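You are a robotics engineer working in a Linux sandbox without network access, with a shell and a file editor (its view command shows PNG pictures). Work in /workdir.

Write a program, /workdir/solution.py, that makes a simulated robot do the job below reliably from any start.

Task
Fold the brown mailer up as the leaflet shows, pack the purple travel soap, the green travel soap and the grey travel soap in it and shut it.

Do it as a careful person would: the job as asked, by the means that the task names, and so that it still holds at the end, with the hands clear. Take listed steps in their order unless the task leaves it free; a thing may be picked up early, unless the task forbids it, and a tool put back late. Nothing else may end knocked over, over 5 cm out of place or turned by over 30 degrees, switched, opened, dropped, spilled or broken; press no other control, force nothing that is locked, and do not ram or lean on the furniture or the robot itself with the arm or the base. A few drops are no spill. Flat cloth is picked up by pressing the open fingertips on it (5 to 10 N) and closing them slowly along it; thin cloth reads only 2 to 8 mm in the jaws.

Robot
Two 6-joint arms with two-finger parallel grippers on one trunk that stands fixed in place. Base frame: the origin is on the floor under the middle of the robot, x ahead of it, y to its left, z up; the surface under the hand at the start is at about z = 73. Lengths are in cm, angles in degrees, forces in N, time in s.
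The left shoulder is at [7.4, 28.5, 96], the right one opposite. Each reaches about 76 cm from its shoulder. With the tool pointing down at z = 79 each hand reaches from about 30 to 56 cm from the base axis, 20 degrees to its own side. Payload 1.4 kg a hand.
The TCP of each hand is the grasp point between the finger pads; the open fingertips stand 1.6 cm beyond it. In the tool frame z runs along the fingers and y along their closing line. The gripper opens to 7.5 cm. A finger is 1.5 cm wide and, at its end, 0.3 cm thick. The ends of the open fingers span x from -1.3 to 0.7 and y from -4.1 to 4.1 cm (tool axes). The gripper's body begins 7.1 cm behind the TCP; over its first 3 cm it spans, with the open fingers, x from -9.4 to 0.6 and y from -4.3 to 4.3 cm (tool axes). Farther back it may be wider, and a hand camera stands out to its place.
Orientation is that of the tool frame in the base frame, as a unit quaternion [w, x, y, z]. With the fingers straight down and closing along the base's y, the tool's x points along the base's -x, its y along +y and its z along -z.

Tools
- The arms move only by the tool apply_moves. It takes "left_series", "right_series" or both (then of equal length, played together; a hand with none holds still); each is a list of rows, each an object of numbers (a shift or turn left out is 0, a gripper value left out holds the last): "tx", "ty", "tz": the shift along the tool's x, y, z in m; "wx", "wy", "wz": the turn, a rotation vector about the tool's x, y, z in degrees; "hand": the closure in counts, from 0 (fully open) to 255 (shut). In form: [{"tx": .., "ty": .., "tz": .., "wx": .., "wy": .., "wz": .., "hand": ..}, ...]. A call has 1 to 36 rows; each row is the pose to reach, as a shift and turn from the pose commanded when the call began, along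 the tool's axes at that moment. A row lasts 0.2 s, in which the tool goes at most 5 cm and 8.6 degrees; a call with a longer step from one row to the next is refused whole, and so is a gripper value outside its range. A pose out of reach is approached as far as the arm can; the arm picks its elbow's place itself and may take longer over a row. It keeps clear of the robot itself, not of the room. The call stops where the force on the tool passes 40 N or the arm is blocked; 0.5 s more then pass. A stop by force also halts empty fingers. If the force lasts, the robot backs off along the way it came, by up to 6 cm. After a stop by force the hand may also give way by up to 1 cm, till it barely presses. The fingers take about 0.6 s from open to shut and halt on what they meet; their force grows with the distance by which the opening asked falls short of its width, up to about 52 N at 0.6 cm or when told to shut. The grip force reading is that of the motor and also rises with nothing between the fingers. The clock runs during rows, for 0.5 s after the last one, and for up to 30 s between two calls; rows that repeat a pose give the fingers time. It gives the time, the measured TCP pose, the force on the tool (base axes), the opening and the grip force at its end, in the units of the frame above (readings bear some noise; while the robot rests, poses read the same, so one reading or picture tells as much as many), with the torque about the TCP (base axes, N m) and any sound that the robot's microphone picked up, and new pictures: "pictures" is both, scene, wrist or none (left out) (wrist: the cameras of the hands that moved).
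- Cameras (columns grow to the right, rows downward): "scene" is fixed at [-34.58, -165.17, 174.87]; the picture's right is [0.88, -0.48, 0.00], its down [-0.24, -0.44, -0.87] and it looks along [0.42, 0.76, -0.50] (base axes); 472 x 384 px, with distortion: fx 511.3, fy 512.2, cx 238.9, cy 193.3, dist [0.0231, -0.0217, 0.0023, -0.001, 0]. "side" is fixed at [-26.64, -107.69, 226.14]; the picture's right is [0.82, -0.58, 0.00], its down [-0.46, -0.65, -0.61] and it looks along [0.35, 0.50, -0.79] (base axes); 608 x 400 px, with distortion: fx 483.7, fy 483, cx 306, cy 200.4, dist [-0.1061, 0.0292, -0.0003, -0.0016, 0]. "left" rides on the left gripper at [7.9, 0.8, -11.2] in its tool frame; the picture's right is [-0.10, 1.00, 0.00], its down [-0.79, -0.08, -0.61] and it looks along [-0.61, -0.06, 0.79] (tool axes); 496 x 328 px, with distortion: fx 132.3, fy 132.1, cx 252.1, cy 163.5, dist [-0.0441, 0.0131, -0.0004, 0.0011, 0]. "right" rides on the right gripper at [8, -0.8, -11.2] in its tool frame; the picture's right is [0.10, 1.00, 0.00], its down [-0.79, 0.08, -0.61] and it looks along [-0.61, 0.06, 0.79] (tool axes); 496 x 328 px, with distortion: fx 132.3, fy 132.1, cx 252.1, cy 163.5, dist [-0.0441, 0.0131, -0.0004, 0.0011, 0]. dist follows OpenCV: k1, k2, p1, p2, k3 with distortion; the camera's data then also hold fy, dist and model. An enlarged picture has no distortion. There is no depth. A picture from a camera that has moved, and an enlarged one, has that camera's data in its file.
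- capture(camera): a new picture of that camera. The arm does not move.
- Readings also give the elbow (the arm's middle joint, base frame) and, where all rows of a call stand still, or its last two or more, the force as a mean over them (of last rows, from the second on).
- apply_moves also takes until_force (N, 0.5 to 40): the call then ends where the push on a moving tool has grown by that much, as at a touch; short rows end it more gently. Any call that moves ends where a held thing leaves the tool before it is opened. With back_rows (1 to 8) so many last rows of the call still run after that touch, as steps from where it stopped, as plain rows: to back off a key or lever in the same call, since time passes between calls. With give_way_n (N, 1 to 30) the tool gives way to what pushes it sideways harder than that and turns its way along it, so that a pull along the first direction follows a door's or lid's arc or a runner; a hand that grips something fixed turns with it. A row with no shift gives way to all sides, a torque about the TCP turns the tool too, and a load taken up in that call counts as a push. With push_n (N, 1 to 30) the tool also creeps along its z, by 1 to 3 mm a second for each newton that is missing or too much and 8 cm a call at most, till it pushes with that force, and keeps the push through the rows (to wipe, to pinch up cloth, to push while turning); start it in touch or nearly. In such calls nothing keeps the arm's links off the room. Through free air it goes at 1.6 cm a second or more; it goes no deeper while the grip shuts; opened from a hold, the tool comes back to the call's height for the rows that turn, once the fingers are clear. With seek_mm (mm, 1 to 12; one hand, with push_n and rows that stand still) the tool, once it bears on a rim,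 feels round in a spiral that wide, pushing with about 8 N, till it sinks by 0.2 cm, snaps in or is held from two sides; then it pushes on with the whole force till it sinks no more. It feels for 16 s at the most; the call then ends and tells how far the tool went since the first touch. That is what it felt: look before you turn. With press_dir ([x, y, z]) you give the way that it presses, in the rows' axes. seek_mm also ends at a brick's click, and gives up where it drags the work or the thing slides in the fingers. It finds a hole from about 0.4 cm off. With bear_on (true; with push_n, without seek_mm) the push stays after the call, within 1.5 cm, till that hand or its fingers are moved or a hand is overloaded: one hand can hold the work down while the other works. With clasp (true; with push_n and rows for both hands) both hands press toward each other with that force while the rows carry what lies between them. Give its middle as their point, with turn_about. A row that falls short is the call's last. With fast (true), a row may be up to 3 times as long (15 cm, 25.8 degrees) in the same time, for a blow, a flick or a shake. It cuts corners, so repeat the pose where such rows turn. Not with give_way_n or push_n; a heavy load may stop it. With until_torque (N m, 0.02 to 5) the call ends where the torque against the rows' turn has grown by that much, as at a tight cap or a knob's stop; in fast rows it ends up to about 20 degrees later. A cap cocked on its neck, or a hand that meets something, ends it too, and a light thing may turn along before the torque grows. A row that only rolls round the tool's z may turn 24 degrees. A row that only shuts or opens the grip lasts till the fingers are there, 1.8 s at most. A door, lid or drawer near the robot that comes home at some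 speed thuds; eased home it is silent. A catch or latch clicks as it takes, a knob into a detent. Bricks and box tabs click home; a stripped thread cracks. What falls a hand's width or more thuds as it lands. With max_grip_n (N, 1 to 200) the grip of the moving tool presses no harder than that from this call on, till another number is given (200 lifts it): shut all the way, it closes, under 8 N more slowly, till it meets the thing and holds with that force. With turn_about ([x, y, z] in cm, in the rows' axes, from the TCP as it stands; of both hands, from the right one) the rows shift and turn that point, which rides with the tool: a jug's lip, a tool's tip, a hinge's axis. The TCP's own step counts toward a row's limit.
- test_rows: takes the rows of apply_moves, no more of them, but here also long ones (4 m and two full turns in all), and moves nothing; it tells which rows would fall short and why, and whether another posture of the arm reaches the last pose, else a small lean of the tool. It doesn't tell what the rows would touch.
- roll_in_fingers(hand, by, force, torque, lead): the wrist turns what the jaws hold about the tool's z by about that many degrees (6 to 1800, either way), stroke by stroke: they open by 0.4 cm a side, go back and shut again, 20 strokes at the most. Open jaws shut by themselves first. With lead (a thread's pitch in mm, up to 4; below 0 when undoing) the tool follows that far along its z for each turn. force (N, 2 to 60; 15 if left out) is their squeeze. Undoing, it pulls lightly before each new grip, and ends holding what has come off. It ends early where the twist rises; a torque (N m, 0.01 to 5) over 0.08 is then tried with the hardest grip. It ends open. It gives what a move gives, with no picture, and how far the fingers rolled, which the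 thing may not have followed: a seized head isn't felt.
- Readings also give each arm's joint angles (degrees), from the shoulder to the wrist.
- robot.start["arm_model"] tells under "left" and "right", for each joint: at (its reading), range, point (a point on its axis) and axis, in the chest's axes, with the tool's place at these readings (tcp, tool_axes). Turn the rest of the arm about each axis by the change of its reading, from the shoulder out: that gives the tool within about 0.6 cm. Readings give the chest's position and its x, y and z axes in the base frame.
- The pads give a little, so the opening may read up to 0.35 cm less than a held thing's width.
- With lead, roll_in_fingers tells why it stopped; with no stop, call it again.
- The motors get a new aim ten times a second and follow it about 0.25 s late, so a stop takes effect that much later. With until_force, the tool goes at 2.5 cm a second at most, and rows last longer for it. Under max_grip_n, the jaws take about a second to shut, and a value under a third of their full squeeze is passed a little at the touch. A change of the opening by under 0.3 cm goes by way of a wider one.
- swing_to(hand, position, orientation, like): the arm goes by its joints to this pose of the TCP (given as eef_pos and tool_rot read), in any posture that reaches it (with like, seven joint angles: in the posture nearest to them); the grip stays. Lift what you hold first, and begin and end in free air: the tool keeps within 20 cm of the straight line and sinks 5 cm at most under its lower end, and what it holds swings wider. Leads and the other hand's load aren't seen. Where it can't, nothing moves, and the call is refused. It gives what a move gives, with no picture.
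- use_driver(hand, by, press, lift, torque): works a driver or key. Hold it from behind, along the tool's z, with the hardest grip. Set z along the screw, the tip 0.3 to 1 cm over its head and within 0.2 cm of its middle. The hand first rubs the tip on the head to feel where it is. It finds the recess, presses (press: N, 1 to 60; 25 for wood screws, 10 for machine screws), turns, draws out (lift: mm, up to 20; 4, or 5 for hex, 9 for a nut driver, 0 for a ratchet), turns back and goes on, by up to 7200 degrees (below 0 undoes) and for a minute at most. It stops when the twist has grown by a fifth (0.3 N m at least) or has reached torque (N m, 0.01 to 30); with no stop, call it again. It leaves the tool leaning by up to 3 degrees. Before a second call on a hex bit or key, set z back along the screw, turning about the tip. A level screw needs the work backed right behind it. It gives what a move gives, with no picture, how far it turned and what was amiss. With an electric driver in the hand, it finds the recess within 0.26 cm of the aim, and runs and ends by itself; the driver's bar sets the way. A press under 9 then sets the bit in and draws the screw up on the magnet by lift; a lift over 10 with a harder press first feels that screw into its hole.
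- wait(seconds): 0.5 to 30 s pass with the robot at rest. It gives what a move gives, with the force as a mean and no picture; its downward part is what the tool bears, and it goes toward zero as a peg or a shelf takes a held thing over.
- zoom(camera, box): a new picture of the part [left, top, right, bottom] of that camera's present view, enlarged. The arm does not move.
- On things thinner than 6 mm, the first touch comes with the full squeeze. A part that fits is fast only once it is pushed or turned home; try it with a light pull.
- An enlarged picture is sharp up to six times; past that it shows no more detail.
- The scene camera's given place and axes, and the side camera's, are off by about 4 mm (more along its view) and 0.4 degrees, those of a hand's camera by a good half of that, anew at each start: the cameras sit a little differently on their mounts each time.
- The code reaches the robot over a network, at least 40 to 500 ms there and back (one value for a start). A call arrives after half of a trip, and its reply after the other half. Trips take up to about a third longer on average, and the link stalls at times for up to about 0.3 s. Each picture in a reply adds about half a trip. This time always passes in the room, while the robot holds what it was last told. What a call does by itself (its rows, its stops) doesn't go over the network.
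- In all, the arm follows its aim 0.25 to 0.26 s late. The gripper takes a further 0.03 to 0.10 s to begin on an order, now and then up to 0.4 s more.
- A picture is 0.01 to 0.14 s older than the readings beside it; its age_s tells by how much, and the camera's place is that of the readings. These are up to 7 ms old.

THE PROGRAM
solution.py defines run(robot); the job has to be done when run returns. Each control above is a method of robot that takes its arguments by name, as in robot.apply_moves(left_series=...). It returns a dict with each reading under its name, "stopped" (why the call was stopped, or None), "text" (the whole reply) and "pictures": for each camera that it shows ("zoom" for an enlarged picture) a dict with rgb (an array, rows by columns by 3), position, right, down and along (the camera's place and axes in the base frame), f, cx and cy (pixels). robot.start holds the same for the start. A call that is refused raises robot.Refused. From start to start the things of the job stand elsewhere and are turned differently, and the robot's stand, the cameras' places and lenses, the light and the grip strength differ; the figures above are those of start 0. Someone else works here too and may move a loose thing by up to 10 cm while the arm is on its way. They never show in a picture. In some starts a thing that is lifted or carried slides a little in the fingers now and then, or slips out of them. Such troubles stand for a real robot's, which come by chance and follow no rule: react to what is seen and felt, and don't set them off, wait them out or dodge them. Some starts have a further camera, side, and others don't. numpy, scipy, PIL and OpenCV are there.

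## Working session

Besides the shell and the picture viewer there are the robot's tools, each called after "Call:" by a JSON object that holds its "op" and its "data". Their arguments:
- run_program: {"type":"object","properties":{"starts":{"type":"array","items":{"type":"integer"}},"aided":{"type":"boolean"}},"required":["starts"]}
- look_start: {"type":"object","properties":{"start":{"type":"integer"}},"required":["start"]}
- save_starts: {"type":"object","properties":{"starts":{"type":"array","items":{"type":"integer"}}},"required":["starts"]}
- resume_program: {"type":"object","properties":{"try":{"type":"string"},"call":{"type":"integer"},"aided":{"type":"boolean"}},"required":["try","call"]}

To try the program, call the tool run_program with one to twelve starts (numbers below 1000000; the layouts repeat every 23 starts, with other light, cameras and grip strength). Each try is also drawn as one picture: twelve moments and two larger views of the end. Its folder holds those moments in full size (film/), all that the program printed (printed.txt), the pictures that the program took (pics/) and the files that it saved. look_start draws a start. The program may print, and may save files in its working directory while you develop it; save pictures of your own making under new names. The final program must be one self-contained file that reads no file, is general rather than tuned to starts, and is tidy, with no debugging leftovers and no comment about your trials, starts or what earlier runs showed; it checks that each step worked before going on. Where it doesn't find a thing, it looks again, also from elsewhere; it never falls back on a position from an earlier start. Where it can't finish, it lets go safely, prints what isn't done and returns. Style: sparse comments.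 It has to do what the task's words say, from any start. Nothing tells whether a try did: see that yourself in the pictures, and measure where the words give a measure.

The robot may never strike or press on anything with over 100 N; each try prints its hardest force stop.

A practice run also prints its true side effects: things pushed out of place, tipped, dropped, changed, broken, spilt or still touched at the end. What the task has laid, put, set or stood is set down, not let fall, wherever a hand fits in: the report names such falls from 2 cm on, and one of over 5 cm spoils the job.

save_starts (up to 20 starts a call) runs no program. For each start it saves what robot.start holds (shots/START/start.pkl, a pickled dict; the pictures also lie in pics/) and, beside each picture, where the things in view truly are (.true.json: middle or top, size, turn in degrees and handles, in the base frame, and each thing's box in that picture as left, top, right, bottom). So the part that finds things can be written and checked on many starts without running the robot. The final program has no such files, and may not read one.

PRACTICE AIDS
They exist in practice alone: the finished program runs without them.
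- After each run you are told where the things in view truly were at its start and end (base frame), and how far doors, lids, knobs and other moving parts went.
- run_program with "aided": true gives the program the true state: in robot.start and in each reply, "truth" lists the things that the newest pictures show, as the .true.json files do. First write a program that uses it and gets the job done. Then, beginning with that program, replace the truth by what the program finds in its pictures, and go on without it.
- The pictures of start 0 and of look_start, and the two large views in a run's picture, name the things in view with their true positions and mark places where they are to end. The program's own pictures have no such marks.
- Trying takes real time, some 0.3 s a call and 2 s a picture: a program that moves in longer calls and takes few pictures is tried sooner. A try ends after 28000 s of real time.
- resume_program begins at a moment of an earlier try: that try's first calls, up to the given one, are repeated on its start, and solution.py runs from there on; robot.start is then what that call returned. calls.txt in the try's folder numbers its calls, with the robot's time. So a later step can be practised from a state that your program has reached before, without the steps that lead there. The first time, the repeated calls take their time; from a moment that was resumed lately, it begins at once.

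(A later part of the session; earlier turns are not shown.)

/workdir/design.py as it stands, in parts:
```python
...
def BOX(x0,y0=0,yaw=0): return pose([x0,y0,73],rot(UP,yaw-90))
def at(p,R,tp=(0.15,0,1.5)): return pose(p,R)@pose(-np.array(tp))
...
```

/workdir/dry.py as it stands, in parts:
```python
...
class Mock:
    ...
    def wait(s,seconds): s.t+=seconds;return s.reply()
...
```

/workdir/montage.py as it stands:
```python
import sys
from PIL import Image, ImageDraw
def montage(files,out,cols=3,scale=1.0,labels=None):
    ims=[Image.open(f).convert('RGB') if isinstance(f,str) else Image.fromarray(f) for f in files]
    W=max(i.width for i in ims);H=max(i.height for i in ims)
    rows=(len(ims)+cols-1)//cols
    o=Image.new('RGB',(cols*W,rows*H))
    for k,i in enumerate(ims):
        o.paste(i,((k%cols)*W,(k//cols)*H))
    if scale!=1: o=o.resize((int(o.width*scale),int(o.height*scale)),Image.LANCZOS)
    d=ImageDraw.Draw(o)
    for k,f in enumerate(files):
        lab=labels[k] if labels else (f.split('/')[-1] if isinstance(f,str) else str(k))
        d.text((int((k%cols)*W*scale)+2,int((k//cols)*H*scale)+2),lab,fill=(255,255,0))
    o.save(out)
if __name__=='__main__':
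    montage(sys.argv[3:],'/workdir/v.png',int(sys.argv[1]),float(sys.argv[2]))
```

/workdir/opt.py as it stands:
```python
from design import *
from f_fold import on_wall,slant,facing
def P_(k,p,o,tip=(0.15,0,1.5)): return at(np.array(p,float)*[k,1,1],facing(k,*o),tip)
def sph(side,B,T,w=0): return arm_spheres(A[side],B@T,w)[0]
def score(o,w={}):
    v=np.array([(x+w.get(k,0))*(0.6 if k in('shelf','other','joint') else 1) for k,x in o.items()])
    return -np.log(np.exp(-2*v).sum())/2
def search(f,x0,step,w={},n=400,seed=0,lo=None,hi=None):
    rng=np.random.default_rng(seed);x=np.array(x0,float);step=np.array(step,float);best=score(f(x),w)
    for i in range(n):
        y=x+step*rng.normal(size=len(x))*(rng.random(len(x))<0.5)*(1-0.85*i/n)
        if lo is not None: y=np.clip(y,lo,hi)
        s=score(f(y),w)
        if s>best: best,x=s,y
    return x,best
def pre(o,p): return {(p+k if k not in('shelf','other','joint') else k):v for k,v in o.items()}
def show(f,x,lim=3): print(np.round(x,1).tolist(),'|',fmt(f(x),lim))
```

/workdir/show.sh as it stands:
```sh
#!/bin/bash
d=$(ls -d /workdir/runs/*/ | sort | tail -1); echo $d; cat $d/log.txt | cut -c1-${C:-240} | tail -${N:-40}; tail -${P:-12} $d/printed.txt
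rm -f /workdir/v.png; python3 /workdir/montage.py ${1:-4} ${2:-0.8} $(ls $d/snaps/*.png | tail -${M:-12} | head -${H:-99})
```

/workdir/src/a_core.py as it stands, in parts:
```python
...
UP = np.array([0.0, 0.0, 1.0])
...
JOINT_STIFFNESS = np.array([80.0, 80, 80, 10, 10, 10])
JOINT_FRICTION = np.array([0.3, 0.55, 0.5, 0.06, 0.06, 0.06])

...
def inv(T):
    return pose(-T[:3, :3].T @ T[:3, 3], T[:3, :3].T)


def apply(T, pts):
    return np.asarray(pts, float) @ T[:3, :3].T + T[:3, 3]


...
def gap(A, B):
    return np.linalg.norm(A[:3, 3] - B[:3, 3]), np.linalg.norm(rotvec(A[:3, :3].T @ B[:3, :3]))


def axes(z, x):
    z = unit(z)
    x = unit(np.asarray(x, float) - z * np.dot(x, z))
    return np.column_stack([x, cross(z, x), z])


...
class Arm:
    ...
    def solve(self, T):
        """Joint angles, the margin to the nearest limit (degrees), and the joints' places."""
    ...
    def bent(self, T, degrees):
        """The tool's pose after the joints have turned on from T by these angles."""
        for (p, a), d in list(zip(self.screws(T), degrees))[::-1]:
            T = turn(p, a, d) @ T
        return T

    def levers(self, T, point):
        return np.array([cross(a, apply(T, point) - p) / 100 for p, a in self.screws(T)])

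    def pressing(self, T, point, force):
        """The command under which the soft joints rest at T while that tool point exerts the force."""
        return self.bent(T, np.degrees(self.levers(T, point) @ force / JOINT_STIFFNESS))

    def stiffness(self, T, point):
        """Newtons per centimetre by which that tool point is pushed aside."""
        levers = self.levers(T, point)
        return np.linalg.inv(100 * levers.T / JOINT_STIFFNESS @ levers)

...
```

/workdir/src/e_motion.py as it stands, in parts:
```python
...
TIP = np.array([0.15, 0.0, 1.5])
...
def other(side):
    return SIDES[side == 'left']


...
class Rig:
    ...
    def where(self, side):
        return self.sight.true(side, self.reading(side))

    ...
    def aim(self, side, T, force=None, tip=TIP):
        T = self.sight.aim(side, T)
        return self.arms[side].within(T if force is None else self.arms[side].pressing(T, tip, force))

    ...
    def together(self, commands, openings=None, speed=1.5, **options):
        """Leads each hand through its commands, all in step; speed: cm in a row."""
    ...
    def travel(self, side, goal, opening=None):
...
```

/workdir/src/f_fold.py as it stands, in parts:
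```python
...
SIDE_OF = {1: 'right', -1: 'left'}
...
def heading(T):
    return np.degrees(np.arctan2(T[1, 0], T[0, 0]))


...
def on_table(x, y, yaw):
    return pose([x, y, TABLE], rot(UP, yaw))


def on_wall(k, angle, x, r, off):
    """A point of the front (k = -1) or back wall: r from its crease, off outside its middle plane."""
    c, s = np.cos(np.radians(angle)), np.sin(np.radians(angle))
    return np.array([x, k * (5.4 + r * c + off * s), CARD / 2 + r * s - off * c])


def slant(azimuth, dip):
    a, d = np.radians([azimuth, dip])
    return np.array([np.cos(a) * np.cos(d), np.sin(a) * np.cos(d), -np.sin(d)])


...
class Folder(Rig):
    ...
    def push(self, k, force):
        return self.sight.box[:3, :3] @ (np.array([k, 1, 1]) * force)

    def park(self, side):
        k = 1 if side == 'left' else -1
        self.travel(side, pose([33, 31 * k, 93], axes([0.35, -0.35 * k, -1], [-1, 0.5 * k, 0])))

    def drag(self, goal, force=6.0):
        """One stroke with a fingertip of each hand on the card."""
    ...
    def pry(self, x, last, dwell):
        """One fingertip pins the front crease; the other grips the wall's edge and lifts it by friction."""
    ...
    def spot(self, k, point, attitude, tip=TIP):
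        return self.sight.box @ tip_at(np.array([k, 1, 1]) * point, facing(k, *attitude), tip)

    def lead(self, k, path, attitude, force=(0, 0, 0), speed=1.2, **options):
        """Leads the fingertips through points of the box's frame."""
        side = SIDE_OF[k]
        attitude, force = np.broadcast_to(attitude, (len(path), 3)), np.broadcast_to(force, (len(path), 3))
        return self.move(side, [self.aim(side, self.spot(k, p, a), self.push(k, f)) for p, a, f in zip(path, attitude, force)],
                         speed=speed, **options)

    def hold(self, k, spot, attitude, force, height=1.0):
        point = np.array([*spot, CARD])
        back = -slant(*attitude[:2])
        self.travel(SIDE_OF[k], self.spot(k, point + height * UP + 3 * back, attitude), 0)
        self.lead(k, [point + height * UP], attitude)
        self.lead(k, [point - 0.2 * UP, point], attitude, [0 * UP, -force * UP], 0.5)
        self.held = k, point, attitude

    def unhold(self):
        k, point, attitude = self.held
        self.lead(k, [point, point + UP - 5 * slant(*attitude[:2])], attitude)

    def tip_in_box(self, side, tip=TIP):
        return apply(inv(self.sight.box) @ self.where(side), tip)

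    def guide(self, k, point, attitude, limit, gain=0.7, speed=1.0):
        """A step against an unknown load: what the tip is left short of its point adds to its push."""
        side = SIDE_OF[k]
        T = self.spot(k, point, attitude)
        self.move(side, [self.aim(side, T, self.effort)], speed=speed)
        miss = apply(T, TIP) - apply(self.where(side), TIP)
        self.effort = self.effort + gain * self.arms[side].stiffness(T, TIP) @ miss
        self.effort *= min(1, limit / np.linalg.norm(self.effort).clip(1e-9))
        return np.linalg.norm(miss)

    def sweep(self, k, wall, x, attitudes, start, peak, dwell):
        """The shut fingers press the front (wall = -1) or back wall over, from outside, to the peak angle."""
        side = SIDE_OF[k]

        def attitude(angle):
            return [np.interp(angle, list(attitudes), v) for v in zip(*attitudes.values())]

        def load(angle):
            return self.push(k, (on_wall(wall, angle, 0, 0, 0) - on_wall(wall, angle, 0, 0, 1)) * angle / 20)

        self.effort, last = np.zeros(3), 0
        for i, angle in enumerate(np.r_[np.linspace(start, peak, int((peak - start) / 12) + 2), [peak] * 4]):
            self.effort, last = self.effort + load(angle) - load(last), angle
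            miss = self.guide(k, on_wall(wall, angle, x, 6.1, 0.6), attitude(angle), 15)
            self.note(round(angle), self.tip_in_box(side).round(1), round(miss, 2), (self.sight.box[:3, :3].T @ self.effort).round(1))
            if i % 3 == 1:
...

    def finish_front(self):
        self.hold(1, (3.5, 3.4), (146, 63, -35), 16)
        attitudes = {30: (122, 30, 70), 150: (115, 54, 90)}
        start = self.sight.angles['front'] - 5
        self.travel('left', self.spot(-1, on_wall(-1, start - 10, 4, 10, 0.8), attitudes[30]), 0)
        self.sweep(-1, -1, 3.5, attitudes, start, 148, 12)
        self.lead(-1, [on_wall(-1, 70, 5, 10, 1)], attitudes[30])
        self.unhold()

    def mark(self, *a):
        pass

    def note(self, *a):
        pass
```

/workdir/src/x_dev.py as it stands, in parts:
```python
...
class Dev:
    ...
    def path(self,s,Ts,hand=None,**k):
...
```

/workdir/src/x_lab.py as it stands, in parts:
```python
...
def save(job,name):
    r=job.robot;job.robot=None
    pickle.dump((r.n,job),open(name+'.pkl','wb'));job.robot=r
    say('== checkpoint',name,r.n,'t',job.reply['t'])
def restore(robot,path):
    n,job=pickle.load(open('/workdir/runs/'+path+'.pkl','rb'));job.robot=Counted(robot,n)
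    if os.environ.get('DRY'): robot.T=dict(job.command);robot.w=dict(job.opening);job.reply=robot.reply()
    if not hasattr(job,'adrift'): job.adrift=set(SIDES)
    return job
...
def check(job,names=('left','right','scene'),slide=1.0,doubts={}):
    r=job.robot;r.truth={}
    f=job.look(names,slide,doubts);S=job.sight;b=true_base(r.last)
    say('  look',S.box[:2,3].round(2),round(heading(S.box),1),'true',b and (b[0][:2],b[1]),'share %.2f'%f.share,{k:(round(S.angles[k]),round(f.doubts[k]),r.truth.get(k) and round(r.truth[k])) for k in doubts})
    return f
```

```bash
cd /workdir; python3 - <<'E'
import re
s=open('src/f_fold.py').read()
a=s.index('    def hold(');b=s.index('    def finish_front')
new='''    def hold(self, k, spot, attitude, force, height=1.0):
        point = np.array([*spot, CARD])
        back = -slant(*attitude[:2])
        self.travel(SIDE_OF[k], self.spot(k, point + height * UP + 3 * back, attitude), 0)
        self.lead(k, [point + height * UP], attitude)
        self.lead(k, [point - 0.2 * UP, point], attitude, [0 * UP, -force * UP], 0.5)
        self.held = k, point, attitude
        self.brace = SIDE_OF[k], self.spot(k, point, attitude), -force * UP

    def unhold(self):
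        k, point, attitude = self.held
        self.lead(k, [point, point + UP - 5 * slant(*attitude[:2])], attitude)

    def tip_in_box(self, side, tip=TIP):
        return apply(inv(self.sight.box) @ self.where(side), tip)

    def press(self, side, stages, speed=1.2):
        """Leads one hand through poses at which it exerts forces, while the holding hand bears against them."""
        holder, T, force = self.brace
        return self.together({side: [self.aim(side, P, f) for P, f in stages],
                              holder: [self.aim(holder, T, force - f * [1, 1, 0]) for _, f in stages]}, speed=speed)

    def bend(self, side, stage, angles, dwell, limit=16):
        """Folds a panel against a load that is learnt on the way. stage(angle) gives pose, normal and expected load."""
        extra = 0.0
        for i, angle in enumerate(np.r_[angles, [angles[-1]] * 4]):
            T, normal, load = stage(angle)
            self.press(side, [(T, normal * (load + extra))])
            lag = (apply(T, TIP) - apply(self.where(side), TIP)) @ normal
            self.note(round(angle), self.tip_in_box(side).round(1), round(lag, 2), round(load + extra, 1), self.tip_in_box(other(side)).round(1))
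            if i % 3 == 2:
                self.mark('%d' % angle)
            if angle == angles[-1] and lag < 0.2:
                break
            give = normal @ np.linalg.solve(self.arms[side].stiffness(T, TIP), normal)
            extra = np.clip(extra + np.clip(0.7 * lag / give, -2, 2), -load, limit - load)
        self.wait(dwell)
        self.mark('peak')
        back = [stage(a) for a in np.linspace(angle, 0.6 * angle - 15, 9)]
        self.press(side, [(T, n * (load + extra) * max(0, 1 - i / 6)) for i, (T, n, _) in enumerate(back)])

    def wall_stage(self, k, wall, x, attitudes):
        def stage(angle):
            attitude = [np.interp(angle, list(attitudes), v) for v in zip(*attitudes.values())]
            normal = self.push(k, on_wall(wall, angle, 0, 0, 0) - on_wall(wall, angle, 0, 0, 1))
            return self.spot(k, on_wall(wall, angle, x, 6.1, 0.35), attitude), normal, 2 + angle / 25
        return stage

    def under_lid(self):
        rest, presser, rod = self.sight.angles['front'], (85, 66, 0), (255, 18, 90)
        arc = [on_wall(-1, a, 0, 5.3, -0.25) for a in np.linspace(rest + 8, 0, 7)]
        self.travel('right', self.spot(1, [7.5, 32, 3], (255, 22, 90)), 0)
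        self.travel('left', self.spot(-1, arc[0] + 4 * UP, presser), 0)
        self.lead(-1, arc[:1], presser)
        self.lead(-1, arc, presser, np.outer(np.linspace(0, 4, 7), -UP), 0.3)
        self.lead(1, [[3, 15.5, 2.2]], rod)
        self.mark('under', 'right')
        self.lead(-1, arc[::-1] + [arc[0] + 3 * UP], presser, speed=0.8)
        self.hold(-1, (-2, -1.5), (90, 52, 90), 17, 3)
        self.mark('holding', 'left')

'''
open('src/f_fold.py','w').write(s[:a]+new+s[b:])
E
cat > solution.py <<'E'
import sys
sys.path.insert(0,'/workdir/src')
from x_lab import *
DRY=os.environ.get('DRY')
def run(robot):
    j=restore(robot,'048_start14/dragged');S=j.sight
    j.drag(on_table(43,6,-165));j.park('left');check(j,slide=2)
    save(j,'dragged')
    j.pry(3.5,50,0);S.angles['front']=19
    j.pry(3.5,55,4);S.angles['front']=38
    j.park('right');check(j,doubts={'front':10})
    save(j,'half')
    j.under_lid();S.angles['front']=30
    save(j,'under')
    st=j.wall_stage(1,1,2,{45:(255,17,90),95:(255,20,90),120:(255,35,90),148:(255,55,90)})
    j.bend('right',st,np.arange(44,111,11),5);j.wait(2);j.mark('rest')
    save(j,'once')
    j.bend('right',st,np.arange(66,111,11),5);j.wait(2);j.mark('rest')
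    j.bend('right',st,np.r_[70:149:13],12);j.wait(2);j.mark('rest')
    j.unhold()
    j.lead(1,[[3,18,9]],(255,25,90));j.mark('done')
    save(j,'back')
E
python3 dry.py 14
```

```text
== checkpoint dragged 92 t 17.6
== checkpoint half 117 t 49.2
== checkpoint under 129 t 75.8
== checkpoint once 143 t 91.2
== checkpoint back 171 t 132.0
robot time 132 cpu 2
```

Call:
{"op": "resume_program", "data": {"try": "048_start14", "call": 83, "aided": true}}

```text
start 14: the program crashed; ended at 226 s after 48 calls; force stops 0; side effects: none; picture: runs/055_start14/film.png
truly, at the start (base frame, cm): brown mailer middle [46.9, -2.9, 73.1], turned -85.0 degrees; travel soap middle [42.4, 25.9, 73.9], turned 11.0 degrees; brown mailer inside top [47.3, -2.8, 73.3], turned -85.0 degrees; travel soap middle [54.5, 37.3, 73.9], turned 102.0 degrees; travel soap middle [49.8, -45.8, 73.9], turned -98.0 degrees; brown mailer left front ear middle [36.9, 8.7, 73.1], turned to -0.0 degrees (shut 90.0, open 0.0); brown mailer left wall top middle [45.2, 15.0, 73.1], turned to 0.0 degrees (shut 90.0, open 0.0); brown mailer left inner wall middle [44.9, 19.0, 73.1], turned to 0.0 degrees (shut 90.0, open 0.0); brown mailer left outer wall middle [45.6, 11.1, 73.1], turned to -0.0 degrees (shut 90.0, open 0.0); brown mailer front wall middle [37.9, -3.7, 73.1], turned to -0.0 degrees (shut 90.0, open 0.0); brown mailer right front ear middle [39.1, -16.0, 73.1], turned to -0.0 degrees (shut 90.0, open 0.0); brown mailer left back ear middle [54.6, 10.3, 73.1], turned to 0.0 degrees (shut 90.0, open 0.0); brown mailer right outer wall middle [48.1, -16.8, 73.1], turned to -0.0 degrees (shut 90.0, open 0.0); brown mailer right wall top middle [48.5, -20.8,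 73.1], turned to 0.0 degrees (shut 90.0, open 0.0); brown mailer right inner wall middle [48.8, -24.7, 73.1], turned to 0.0 degrees (shut 90.0, open 0.0); brown mailer back wall middle [55.9, -2.0, 73.1], turned to -0.0 degrees (shut 90.0, open 0.0)
truly, at the end (base frame, cm): brown mailer middle [43.4, 5.2, 73.2], turned -156.0 degrees; travel soap middle [42.0, 46.9, 73.9], turned 11.0 degrees; brown mailer inside top [43.6, 4.8, 73.3], turned -156.0 degrees; travel soap middle [54.5, 37.3, 73.9], turned 102.0 degrees; travel soap middle [49.8, -45.8, 73.9], turned -98.0 degrees; brown mailer right lid wing middle [39.8, -16.0, 73.2], turned to 0.1 degrees (shut 90.0, open 0.0); brown mailer front wall middle [40.0, 12.9, 75.2], turned to 34.6 degrees (shut 90.0, open 0.0); brown mailer left front ear middle [51.4, 17.8, 75.1], turned to 0.1 degrees (shut 90.0, open 0.0); brown mailer right front ear middle [28.8, 7.7, 75.1], turned to 0.1 degrees (shut 90.0, open 0.0); brown mailer right back ear middle [35.7, -8.0, 73.2], turned to 0.2 degrees (shut 90.0, open 0.0); brown mailer tuck flap middle [54.2, -19.0, 73.1], turned to 0.0 degrees (shut 90.0, open 0.0); brown mailer lid middle [50.7, -11.2, 73.2], turned to 0.1 degrees (shut 90.0, open 0.0); brown mailer right inner wall middle [23.4, -3.7, 73.1], turned to -0.0 degrees (shut 90.0, open 0.0); brown mailer right wall top middle [27.0, -2.1, 73.1], turned to 0.1 degrees (shut 90.0, open 0.0); brown mailer right outer wall middle [30.7, -0.5, 73.2], turned to -0.1 degrees (shut 90.0, open 0.0); brown mailer left outer wall middle [56.2, 10.9, 73.2], turned to 0.0 degrees (shut 90.0, open 0.0)
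truly, parts that move: brown mailer left front ear turns from 90 (shut) to 0 (open) degrees: -0 at the start, -0 to 0.1 on the way, 0.1 at the end; brown mailer left wall top turns from 90 (shut) to 0 (open) degrees: 0 at the start, 0 to 0.3 on the way, 0.2 at the end; brown mailer left inner wall turns from 90 (shut) to 0 (open) degrees: 0 at the start, -0.1 to 0 on the way, -0.1 at the end; brown mailer left outer wall turns from 90 (shut) to 0 (open) degrees: -0 at the start, -0 to 0.2 on the way, 0 at the end; brown mailer front wall turns from 90 (shut) to 0 (open) degrees: -0 at the start, -0 to 65 on the way, 34.6 at the end; brown mailer right front ear turns from 90 (shut) to 0 (open) degrees: -0 at the start, -0 to 0.1 on the way, 0.1 at the end; brown mailer left back ear turns from 90 (shut) to 0 (open) degrees: 0 at the start, 0 to 0.2 on the way, 0.2 at the end; brown mailer right outer wall turns from 90 (shut) to 0 (open) degrees: -0 at the start, -0.1 to -0 on the way, -0.1 at the end
Traceback (most recent call last):
  File "solution.py", line 13, in run
    j.under_lid();S.angles['front']=30
    ~~~~~~~~~~~^^
  File "/workdir/src/f_fold.py", line 199, in under_lid
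    self.travel('right', self.spot(1, [7.5, 32, 3], (255, 22, 90)), 0)
    ~~~~~~~~~~~^^^^^^^^^^^^^^^^^^^^^^^^^^^^^^^^^^^^^^^^^^^^^^^^^^^^^^^
  File "/workdir/src/e_motion.py", line 189, in travel
    way = self.route(side, goal, self.width(side))
  File "/workdir/src/e_motion.py", line 141, in route
    raise Trouble('the %s hand cannot reach its place' % side)
e_motion.Trouble: the right hand cannot reach its place
```

```bash
cd /workdir; N=70 M=16 C=170 ./show.sh 4 0.7
```

```text
/workdir/runs/055_start14/
      miss [array([2.92, 0.44, 0.  ]), array([-3.08,  1.51,  0.  ])]
      miss [array([-0.04,  0.06,  0.  ]), array([ 0.07, -0.4 ,  0.  ])]
      miss [array([-0.26, -0.08,  0.  ]), array([ 0.53, -0.58,  0.  ])]
      miss [array([-0.4 , -0.07,  0.  ]), array([ 0.78, -0.45,  0.  ])]
  look [43.84  5.08] -156.4 true ([43.8, 5.0], -156.0) share 0.94 {}
== checkpoint dragged 96 t 151.8
      shut [ 3.82 -6.   -0.01] [  3.85 -13.06  -0.22] 6.86
      shut [ 3.9  -5.48 -0.02] [  3.8  -12.94  -0.22] 7.27
   ! 111 apply_moves stopped in row 10 (right hand): the arm was blocked (hand on something outside); the commanded pose is now the measured one ['stopped in row 10 (righ
      LOST [ 3.34 -6.13  0.8 ] [ 3.42 -9.79  4.82] 5.23
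# 112 rolled ([43.6, 5.4], 73.2, -156.0, 0) {'front': 13}
      shut [ 3.82 -5.42  0.01] [  3.8  -12.53   0.19] 6.91
      HELD [ 4.06 -4.97 -0.05] [ 3.94 -8.96  5.72] 6.82
# 123 rolled ([43.5, 5.2], 73.2, -156.0, 0) {'front': 65}
  look [43.55  5.32] -156.1 true ([43.4, 5.2], -156.0) share 0.93 {'front': (33, 1, 35)}
== checkpoint half 130 t 224.0
  File "solution.py", line 13, in run
    j.under_lid();S.angles['front']=30
    ~~~~~~~~~~~^^
  File "/workdir/src/f_fold.py", line 199, in under_lid
    self.travel('right', self.spot(1, [7.5, 32, 3], (255, 22, 90)), 0)
    ~~~~~~~~~~~^^^^^^^^^^^^^^^^^^^^^^^^^^^^^^^^^^^^^^^^^^^^^^^^^^^^^^^
  File "/workdir/src/e_motion.py", line 189, in travel
    way = self.route(side, goal, self.width(side))
  File "/workdir/src/e_motion.py", line 141, in route
    raise Trouble('the %s hand cannot reach its place' % side)
e_motion.Trouble: the right hand cannot reach its place
```

View /workdir/v.png

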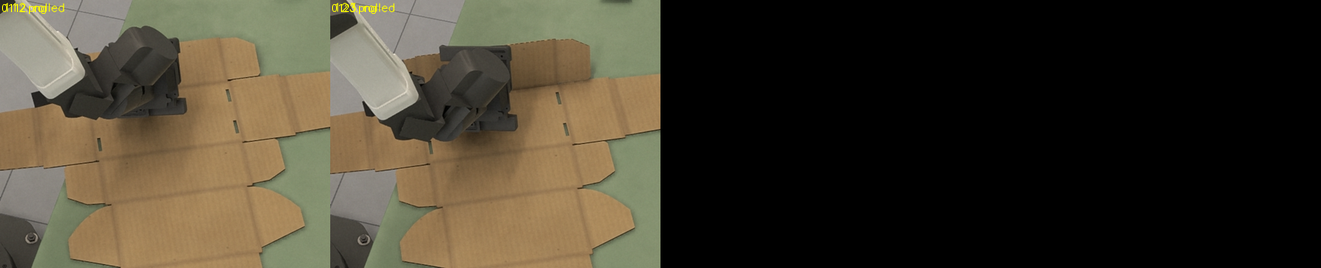

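```bash
cd /workdir; cat > g8.py <<'E'
from opt import *
def off(side,T,F,tip=(0.15,0,1.5)):
    C=A[side].pressing(T,np.array(tip),-F*UP);return np.round(gap(T,C),1),(A[side].solve(C)[0]-A[side].solve(T)[0]).round(1),A[side].solve(C)[0].round()
print('053 blocked',off('left',BOX(45,3,-33)@P_(-1,(-3,-1,.3),(128,43,-55)),20))
print('054 ok',off('left',BOX(45,3,-33)@P_(-1,(-6,-2,.3),(95,52,-80)),11))
for h in (-123,-156,-170):
  for a in (0,30,42,57):
    R=rot([-1,0,0],a);tip=(0.55,-3.5,1.5)
    print(h,a,off('right',BOX(43.8,5,h+90)@at([3.5,-5.3,.3],axes(R@[-.5,0,-1],R@[1,0,0]),tip),20,tip))
E
python3 g8.py; grep -h "blocked" runs/0[345]*/log.txt | cut -c1-110 | tail -12
```

```text
053 blocked (array([16. , 30.4]), array([-0. ,  6.4,  3.9, 18.5, -3.5, -3.1]), array([-33.,  47., 131., -10., 113.,  80.]))
054 ok (array([ 8. , 14.5]), array([ 0. ,  3.4,  2.1,  8.7,  3.3, -1.7]), array([-51.,  44., 125., -13.,  86.,  68.]))
-123 0 (array([11., 19.]), array([-0. ,  6.4,  3.8,  8.3, -3.2,  1.8]), array([ 52.,  51., 104.,  17.,  84.,  -3.]))
-123 30 (array([ 9.7, 16. ]), array([ 0. ,  6.4,  3.5,  4.9,  7.5, -1.3]), array([39., 56., 95., 23., 63., -5.]))
-123 42 (array([ 9.5, 15.3]), array([ 0. ,  6.3,  3.2,  2.1, 11.5, -2.5]), array([35., 61., 88., 26., 55., -7.]))
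-123 57 (array([10. , 16.3]), array([-0. ,  6.2,  2.8, -1.8, 15.6, -3.8]), array([ 31.,  70.,  77.,  32.,  45., -10.]))
-156 0 (array([10.6, 16.1]), array([-0. ,  6.9,  3.8,  4.8, -5.2,  1.8]), array([55., 63., 81., 29., 98., 30.]))
-156 30 (array([13.4, 22.6]), array([ 0. ,  6.9,  4.1, 11.5,  4.1, -1.3]), array([ 45.,  54., 103.,   9.,  79.,  32.]))
-156 42 (array([13.8, 23.9]), array([ 0. ,  6.8,  4. , 12.8,  7.1, -2.5]), array([ 40.,  55., 108.,  -1.,  70.,  35.]))
-156 57 (array([13.4, 23.9]), array([ 0. ,  6.7,  3.7, 13.7,  9.2, -3.8]), array([ 35.,  59., 112., -17.,  59.,  42.]))
-170 0 (array([10.4, 14.4]), array([-0. ,  7.1,  3.7,  2.9, -5.5,  1.8]), array([ 55.,  70.,  66.,  38., 103.,  44.]))
-170 30 (array([14.7, 24.5]), array([ 0. ,  7.1,  4.3, 13. ,  2.5, -1.3]), array([ 47.,  55., 102.,   8.,  87.,  45.]))
-170 42 (array([15.8, 27.1]), array([ 0. ,  7.1,  4.3, 15.8,  4.9, -2.5]), array([ 43.,  55., 110.,  -5.,  80.,  47.]))
-170 57 (array([16.1, 28.7]), array([-0. ,  7. ,  4. , 18.2,  6.3, -3.8]), array([ 39.,  59., 117., -24.,  70.,  54.]))
   ! 178 apply_moves stopped in row 15 (right hand): the arm was blocked (hand on something outside); the comm
   ! 184 apply_moves stopped in row 15 (right hand): the arm was blocked (hand on something outside); the comm
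   ! 190 apply_moves stopped in row 15 (right hand): the arm was blocked (hand on something outside); the comm
   ! 126 apply_moves stopped in row 36 (left hand): the arm was blocked (hand on something outside); the comma
   ! 111 apply_moves stopped in row 10 (right hand): the arm was blocked (hand on something outside); the comm
```

```bash
cd /workdir; cat > g8.py <<'E'
from opt import *
for h in (-156,-165,-175):
  for x0,y0 in ((38,6),(47,6),(38,12),(47,12)):
    B=BOX(x0,y0,h+90);s=''
    for psi in (75,85):
      az=psi-h
      s+=' | %d: '%psi+' '.join('%.0f'%A['right'].solve(B@P_(1,p,(az,d,90)))[1] for p,d in (((4,32,3),20),((2,15.5,2.2),18),(on_wall(1,95,1,6.1,.3),20),(on_wall(1,148,1,6.1,.3),50)))
    print(h,x0,y0,s)
E
python3 g8.py
python3 - <<'E'
s=open('/workdir/src/a_core.py').read()
s=s.replace('''        return self.bent(T, np.degrees(self.levers(T, point) @ force / JOINT_STIFFNESS))
''','''        give = np.degrees(self.levers(T, point) @ force / JOINT_STIFFNESS)
        return self.bent(T, give / max(1, *np.divide(gap(T, self.bent(T, give)), MOST_GIVE)))
''').replace("JOINT_FRICTION = ","MOST_GIVE = 10.5, 18.0\nJOINT_FRICTION = ",1)
open('/workdir/src/a_core.py','w').write(s)
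E
```

```text
-156 38 6  | 75: 18 25 33 61 | 85: 13 18 30 58
-156 47 6  | 75: 5 24 36 38 | 85: -19 18 27 27
-156 38 12  | 75: 19 32 32 55 | 85: 18 24 36 46
-156 47 12  | 75: 18 30 42 26 | 85: -7 22 32 16
-165 38 6  | 75: 19 24 31 61 | 85: 20 18 30 58
-165 47 6  | 75: 18 24 36 38 | 85: -7 18 27 27
-165 38 12  | 75: 18 28 31 55 | 85: 19 24 37 46
-165 47 12  | 75: 19 30 42 26 | 85: 10 22 32 16
-175 38 6  | 75: 20 24 29 60 | 85: 24 18 31 58
-175 47 6  | 75: 18 24 36 38 | 85: 14 18 27 27
-175 38 12  | 75: 18 21 29 55 | 85: 19 24 37 46
-175 47 12  | 75: 18 30 42 26 | 85: 19 22 33 16
```

```bash
cd /workdir; python3 - <<'E'
s=open('/workdir/src/f_fold.py').read()
s=s.replace("rod = self.sight.angles['front'], (85, 66, 0), (255, 18, 90)","rod = self.sight.angles['front'], (85, 66, 0), (75 - heading(self.sight.box), 18, 90)")
s=s.replace("[7.5, 32, 3], (255, 22, 90)","[4, 32, 3], rod").replace("[[3, 15.5, 2.2]]","[[1.5, 15.5, 2.2]]").replace("self.hold(-1, (-2, -1.5)","self.hold(-1, (-1, -1.5)")
open('/workdir/src/f_fold.py','w').write(s)
E
cat > solution.py <<'E'
import sys
sys.path.insert(0,'/workdir/src')
from x_lab import *
DRY=os.environ.get('DRY')
def run(robot):
    j=restore(robot,'055_start14/half');S=j.sight
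    j.drag(on_table(43,8,-171));j.park('left');check(j,slide=2,doubts={'front':4})
    save(j,'half')
    j.under_lid();S.angles['front']=30
    save(j,'under')
    az=75-heading(S.box)
    st=j.wall_stage(1,1,1,{45:(az,17,90),95:(az,20,90),120:(az,35,90),148:(az,50,90)})
    j.bend('right',st,np.arange(44,111,11),5);j.wait(2);j.mark('rest')
    save(j,'once')
    j.bend('right',st,np.arange(66,111,11),5);j.wait(2);j.mark('rest')
    j.bend('right',st,np.r_[70:149:13],12);j.wait(2);j.mark('rest')
    j.unhold()
    j.lead(1,[[3,18,9]],(az,25,90));j.mark('done')
    save(j,'back')
E
python3 dry.py 14
```

```text
== checkpoint half 141 t 15.7
== checkpoint under 152 t 40.0
== checkpoint once 166 t 55.4
== checkpoint back 194 t 95.6
robot time 96 cpu 1
```

Call:
{"op": "resume_program", "data": {"try": "055_start14", "call": 130, "aided": true}}

```text
start 14: the program ran to its end; ended at 352 s after 73 calls; force stops 0; side effects: none; picture: runs/056_start14/film.png
truly, at the start (base frame, cm): brown mailer middle [46.9, -2.9, 73.1], turned -85.0 degrees; travel soap middle [42.4, 25.9, 73.9], turned 11.0 degrees; brown mailer inside top [47.3, -2.8, 73.3], turned -85.0 degrees; travel soap middle [54.5, 37.3, 73.9], turned 102.0 degrees; travel soap middle [49.8, -45.8, 73.9], turned -98.0 degrees; brown mailer left front ear middle [36.9, 8.7, 73.1], turned to -0.0 degrees (shut 90.0, open 0.0); brown mailer left wall top middle [45.2, 15.0, 73.1], turned to 0.0 degrees (shut 90.0, open 0.0); brown mailer left inner wall middle [44.9, 19.0, 73.1], turned to 0.0 degrees (shut 90.0, open 0.0); brown mailer left outer wall middle [45.6, 11.1, 73.1], turned to -0.0 degrees (shut 90.0, open 0.0); brown mailer front wall middle [37.9, -3.7, 73.1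], turned to -0.0 degrees (shut 90.0, open 0.0); brown mailer right front ear middle [39.1, -16.0, 73.1], turned to -0.0 degrees (shut 90.0, open 0.0); brown mailer left back ear middle [54.6, 10.3, 73.1], turned to 0.0 degrees (shut 90.0, open 0.0); brown mailer right outer wall middle [48.1, -16.8, 73.1], turned to -0.0 degrees (shut 90.0, open 0.0); brown mailer right wall top middle [48.5, -20.8, 73.1], turned to 0.0 degrees (shut 90.0, open 0.0); brown mailer right inner wall middle [48.8, -24.7, 73.1], turned to 0.0 degrees (shut 90.0, open 0.0); brown mailer back wall middle [55.9, -2.0, 73.1], turned to -0.0 degrees (shut 90.0, open 0.0)
truly, at the end (base frame, cm): brown mailer middle [41.6, 7.7, 73.2], turned -163.0 degrees; travel soap middle [42.0, 46.9, 73.9], turned 11.0 degrees; brown mailer inside top [41.7, 7.3, 73.3], turned -163.0 degrees; travel soap middle [54.5, 37.3, 73.9], turned 102.0 degrees; travel soap middle [49.8, -45.8, 73.9], turned -98.0 degrees; brown mailer front wall middle [39.1, 15.9, 74.8], turned to 27.9 degrees (shut 90.0, open 0.0); brown mailer lid middle [44.2, -0.7, 85.2], turned to -11.7 degrees (shut 90.0, open 0.0); brown mailer back wall middle [43.4, 1.8, 76.8], turned to 79.4 degrees (shut 90.0, open 0.0); brown mailer right front ear middle [27.3, 12.2, 74.8], turned to 0.0 degrees (shut 90.0, open 0.0); brown mailer right lid wing middle [32.8, -4.1, 85.1], turned to 0.1 degrees (shut 90.0, open 0.0); brown mailer tuck flap middle [45.1, -3.9, 93.0], turned to -1.4 degrees (shut 90.0, open 0.0); brown mailer left front ear middle [51.0, 19.4, 74.8], turned to 0.1 degrees (shut 90.0, open 0.0); brown mailer right outer wall middle [28.2, 3.6, 73.1], turned to -0.2 degrees (shut 90.0, open 0.0); brown mailer right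 back ear middle [31.5, -1.8, 76.6], turned to -1.2 degrees (shut 90.0, open 0.0); brown mailer left outer wall middle [55.0, 11.7, 73.1], turned to 0.0 degrees (shut 90.0, open 0.0); brown mailer left back ear middle [55.3, 5.5, 76.6], turned to -1.2 degrees (shut 90.0, open 0.0)
truly, parts that move: brown mailer left front ear turns from 90 (shut) to 0 (open) degrees: -0 at the start, -0 to 0.1 on the way, 0.1 at the end; brown mailer left wall top turns from 90 (shut) to 0 (open) degrees: 0 at the start, 0 to 0.3 on the way, 0.2 at the end; brown mailer left inner wall turns from 90 (shut) to 0 (open) degrees: 0 at the start, -0.1 to 0 on the way, -0.1 at the end; brown mailer left outer wall turns from 90 (shut) to 0 (open) degrees: -0 at the start, -0.2 to 0.6 on the way, 0 at the end; brown mailer front wall turns from 90 (shut) to 0 (open) degrees: -0 at the start, -0 to 65 on the way, 27.9 at the end; brown mailer right front ear turns from 90 (shut) to 0 (open) degrees: -0 at the start, -0 to 0.1 on the way, 0 at the end; brown mailer left back ear turns from 90 (shut) to 0 (open) degrees: 0 at the start, -11 to 0.3 on the way, -1.2 at the end; brown mailer right outer wall turns from 90 (shut) to 0 (open) degrees: -0 at the start, -0.3 to -0 on the way, -0.2 at the end
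```

```bash
cd /workdir; N=70 M=16 C=170 ./show.sh 4 0.7
```

```text
/workdir/runs/056_start14/
      miss [array([2.18, 1.58, 0.  ]), array([-1.99,  1.19,  0.  ])]
      miss [array([1.67, 0.57, 0.  ]), array([-0.41, -0.12,  0.  ])]
      miss [array([1.5, 0.4, 0. ]), array([ 0.18, -0.29,  0.  ])]
      miss [array([1.45, 0.38, 0.  ]), array([ 0.41, -0.3 ,  0.  ])]
  look [41.61  7.48] -164.2 true ([41.6, 7.4], -164.0) share 0.95 {'front': (34, 1, 35)}
== checkpoint half 145 t 251.1
# 151 under ([41.5, 8.0], 75.1, -163.0, 21) {'front': 20}
      tip [ 1.32 15.63  2.54] F [-0.2 -0.6 -0.2] w 0.0
# 156 holding ([41.6, 7.6], 73.2, -163.0, 0) {'lid': 10, 'front': 28, 'back': 23}
      tip [ 1.04 -1.6  -0.08] F [  0.2  -1.  -15.5] w 0.0
== checkpoint under 156 t 281.2
      44 [ 1.1 10.7  4.8] -0.02 3.8 [ 1.  -1.4 -0. ]
      55 [1.2 9.2 6. ] -0.62 4.2 [ 1.  -1.4 -0. ]
      66 [1.2 8.2 6.5] -0.35 3.6 [ 1.  -1.4 -0. ]
# 160 66 ([41.6, 7.6], 73.1, -163.0, 0) {'lid': 1, 'back': 68, 'front': 28}
      77 [1.2 6.9 6.9] -0.38 3.4 [ 1.  -1.4 -0. ]
      88 [1.2 5.7 7.1] -0.34 3.0 [ 1.  -1.4 -0. ]
      99 [1.2 4.4 7. ] -0.23 2.7 [ 1.  -1.4 -0. ]
# 164 99 ([41.6, 7.6], 73.1, -163.0, 0) {'back': 99, 'lid': 1, 'front': 28}
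      110 [1.3 3.2 6.6] -0.19 2.5 [ 1.  -1.4 -0. ]
# 167 peak ([41.6, 7.6], 73.1, -163.0, 0) {'back': 110, 'lid': 1, 'front': 28}
# 170 rest ([41.6, 7.6], 73.1, -163.0, 0) {'back': 57, 'front': 28}
== checkpoint once 170 t 299.8
      66 [1.4 7.4 6.3] -0.99 4.6 [ 1.1 -1.4  0. ]
      77 [1.4 6.7 6.4] -0.54 3.3 [ 1.1 -1.4  0. ]
      88 [1.5 5.6 6.5] -0.34 2.6 [ 1.1 -1.4 -0. ]
# 174 88 ([41.6, 7.6], 73.1, -163.0, 0) {'back': 90, 'front': 28}
      99 [1.5 4.5 6.4] -0.23 2.2 [ 1.  -1.5 -0. ]
      110 [1.6 3.4 6.1] -0.16 2.1 [ 1.  -1.5 -0. ]
# 178 peak ([41.6, 7.6], 73.1, -163.0, 0) {'back': 110, 'front': 28}
# 181 rest ([41.6, 7.6], 73.1, -163.0, 0) {'back': 58, 'front': 28}
      70 [1.5 7.  6.3] -0.98 4.8 [ 1.  -1.4  0. ]
      83 [1.6 6.  6.4] -0.53 3.4 [ 1.  -1.5 -0. ]
      96 [1.6 4.8 6.3] -0.33 2.8 [ 1.  -1.5 -0. ]
# 185 96 ([41.6, 7.6], 73.1, -163.0, 0) {'back': 98, 'front': 28}
      109 [1.6 3.4 6.1] -0.29 2.5 [ 1.  -1.5 -0. ]
      122 [1.6 2.3 5.5] -0.16 2.2 [ 1.  -1.5 -0. ]
      135 [1.6 1.6 4.9] 0.34 2.3 [ 1.  -1.5 -0. ]
# 189 135 ([41.6, 7.6], 73.1, -163.0, 0) {'back': 129, 'front': 28, 'lid': -10, 'tuck': -2}
      148 [1.7 1.  4.4] 0.96 3.7 [ 1.  -1.5 -0. ]
      148 [1.7 0.9 4.3] 0.8 5.7 [ 1.1 -1.5 -0. ]
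      148 [1.8 0.8 4.1] 0.58 7.6 [ 1.  -1.4 -0. ]
# 193 148 ([41.6, 7.6], 73.1, -163.0, 0) {'back': 138, 'lid': -22, 'front': 28, 'ear_bR': -5, 'ear_bL': -5, 'tuck': -5}
      148 [1.8 0.7 4.1] 0.47 8.9 [ 1.1 -1.4 -0. ]
      148 [1.8 0.6 3.9] 0.32 10.0 [ 1.1 -1.4  0. ]
# 197 peak ([41.6, 7.7], 73.1, -163.0, 0) {'back': 140, 'lid': -26, 'front': 28, 'ear_bR': -11, 'ear_bL': -11, 'tuck': -5}
# 200 rest ([41.6, 7.7], 73.1, -163.0, 0) {'back': 79, 'lid': -12, 'front': 28, 'ear_bR': -1, 'tuck': -1}
# 203 done ([41.6, 7.7], 73.2, -163.0, 0) {'front': 28, 'lid': -12, 'back': 79, 'tuck': -1, 'ear_bR': -1, 'ear_bL': -1}
== checkpoint back 203 t 352.1
```

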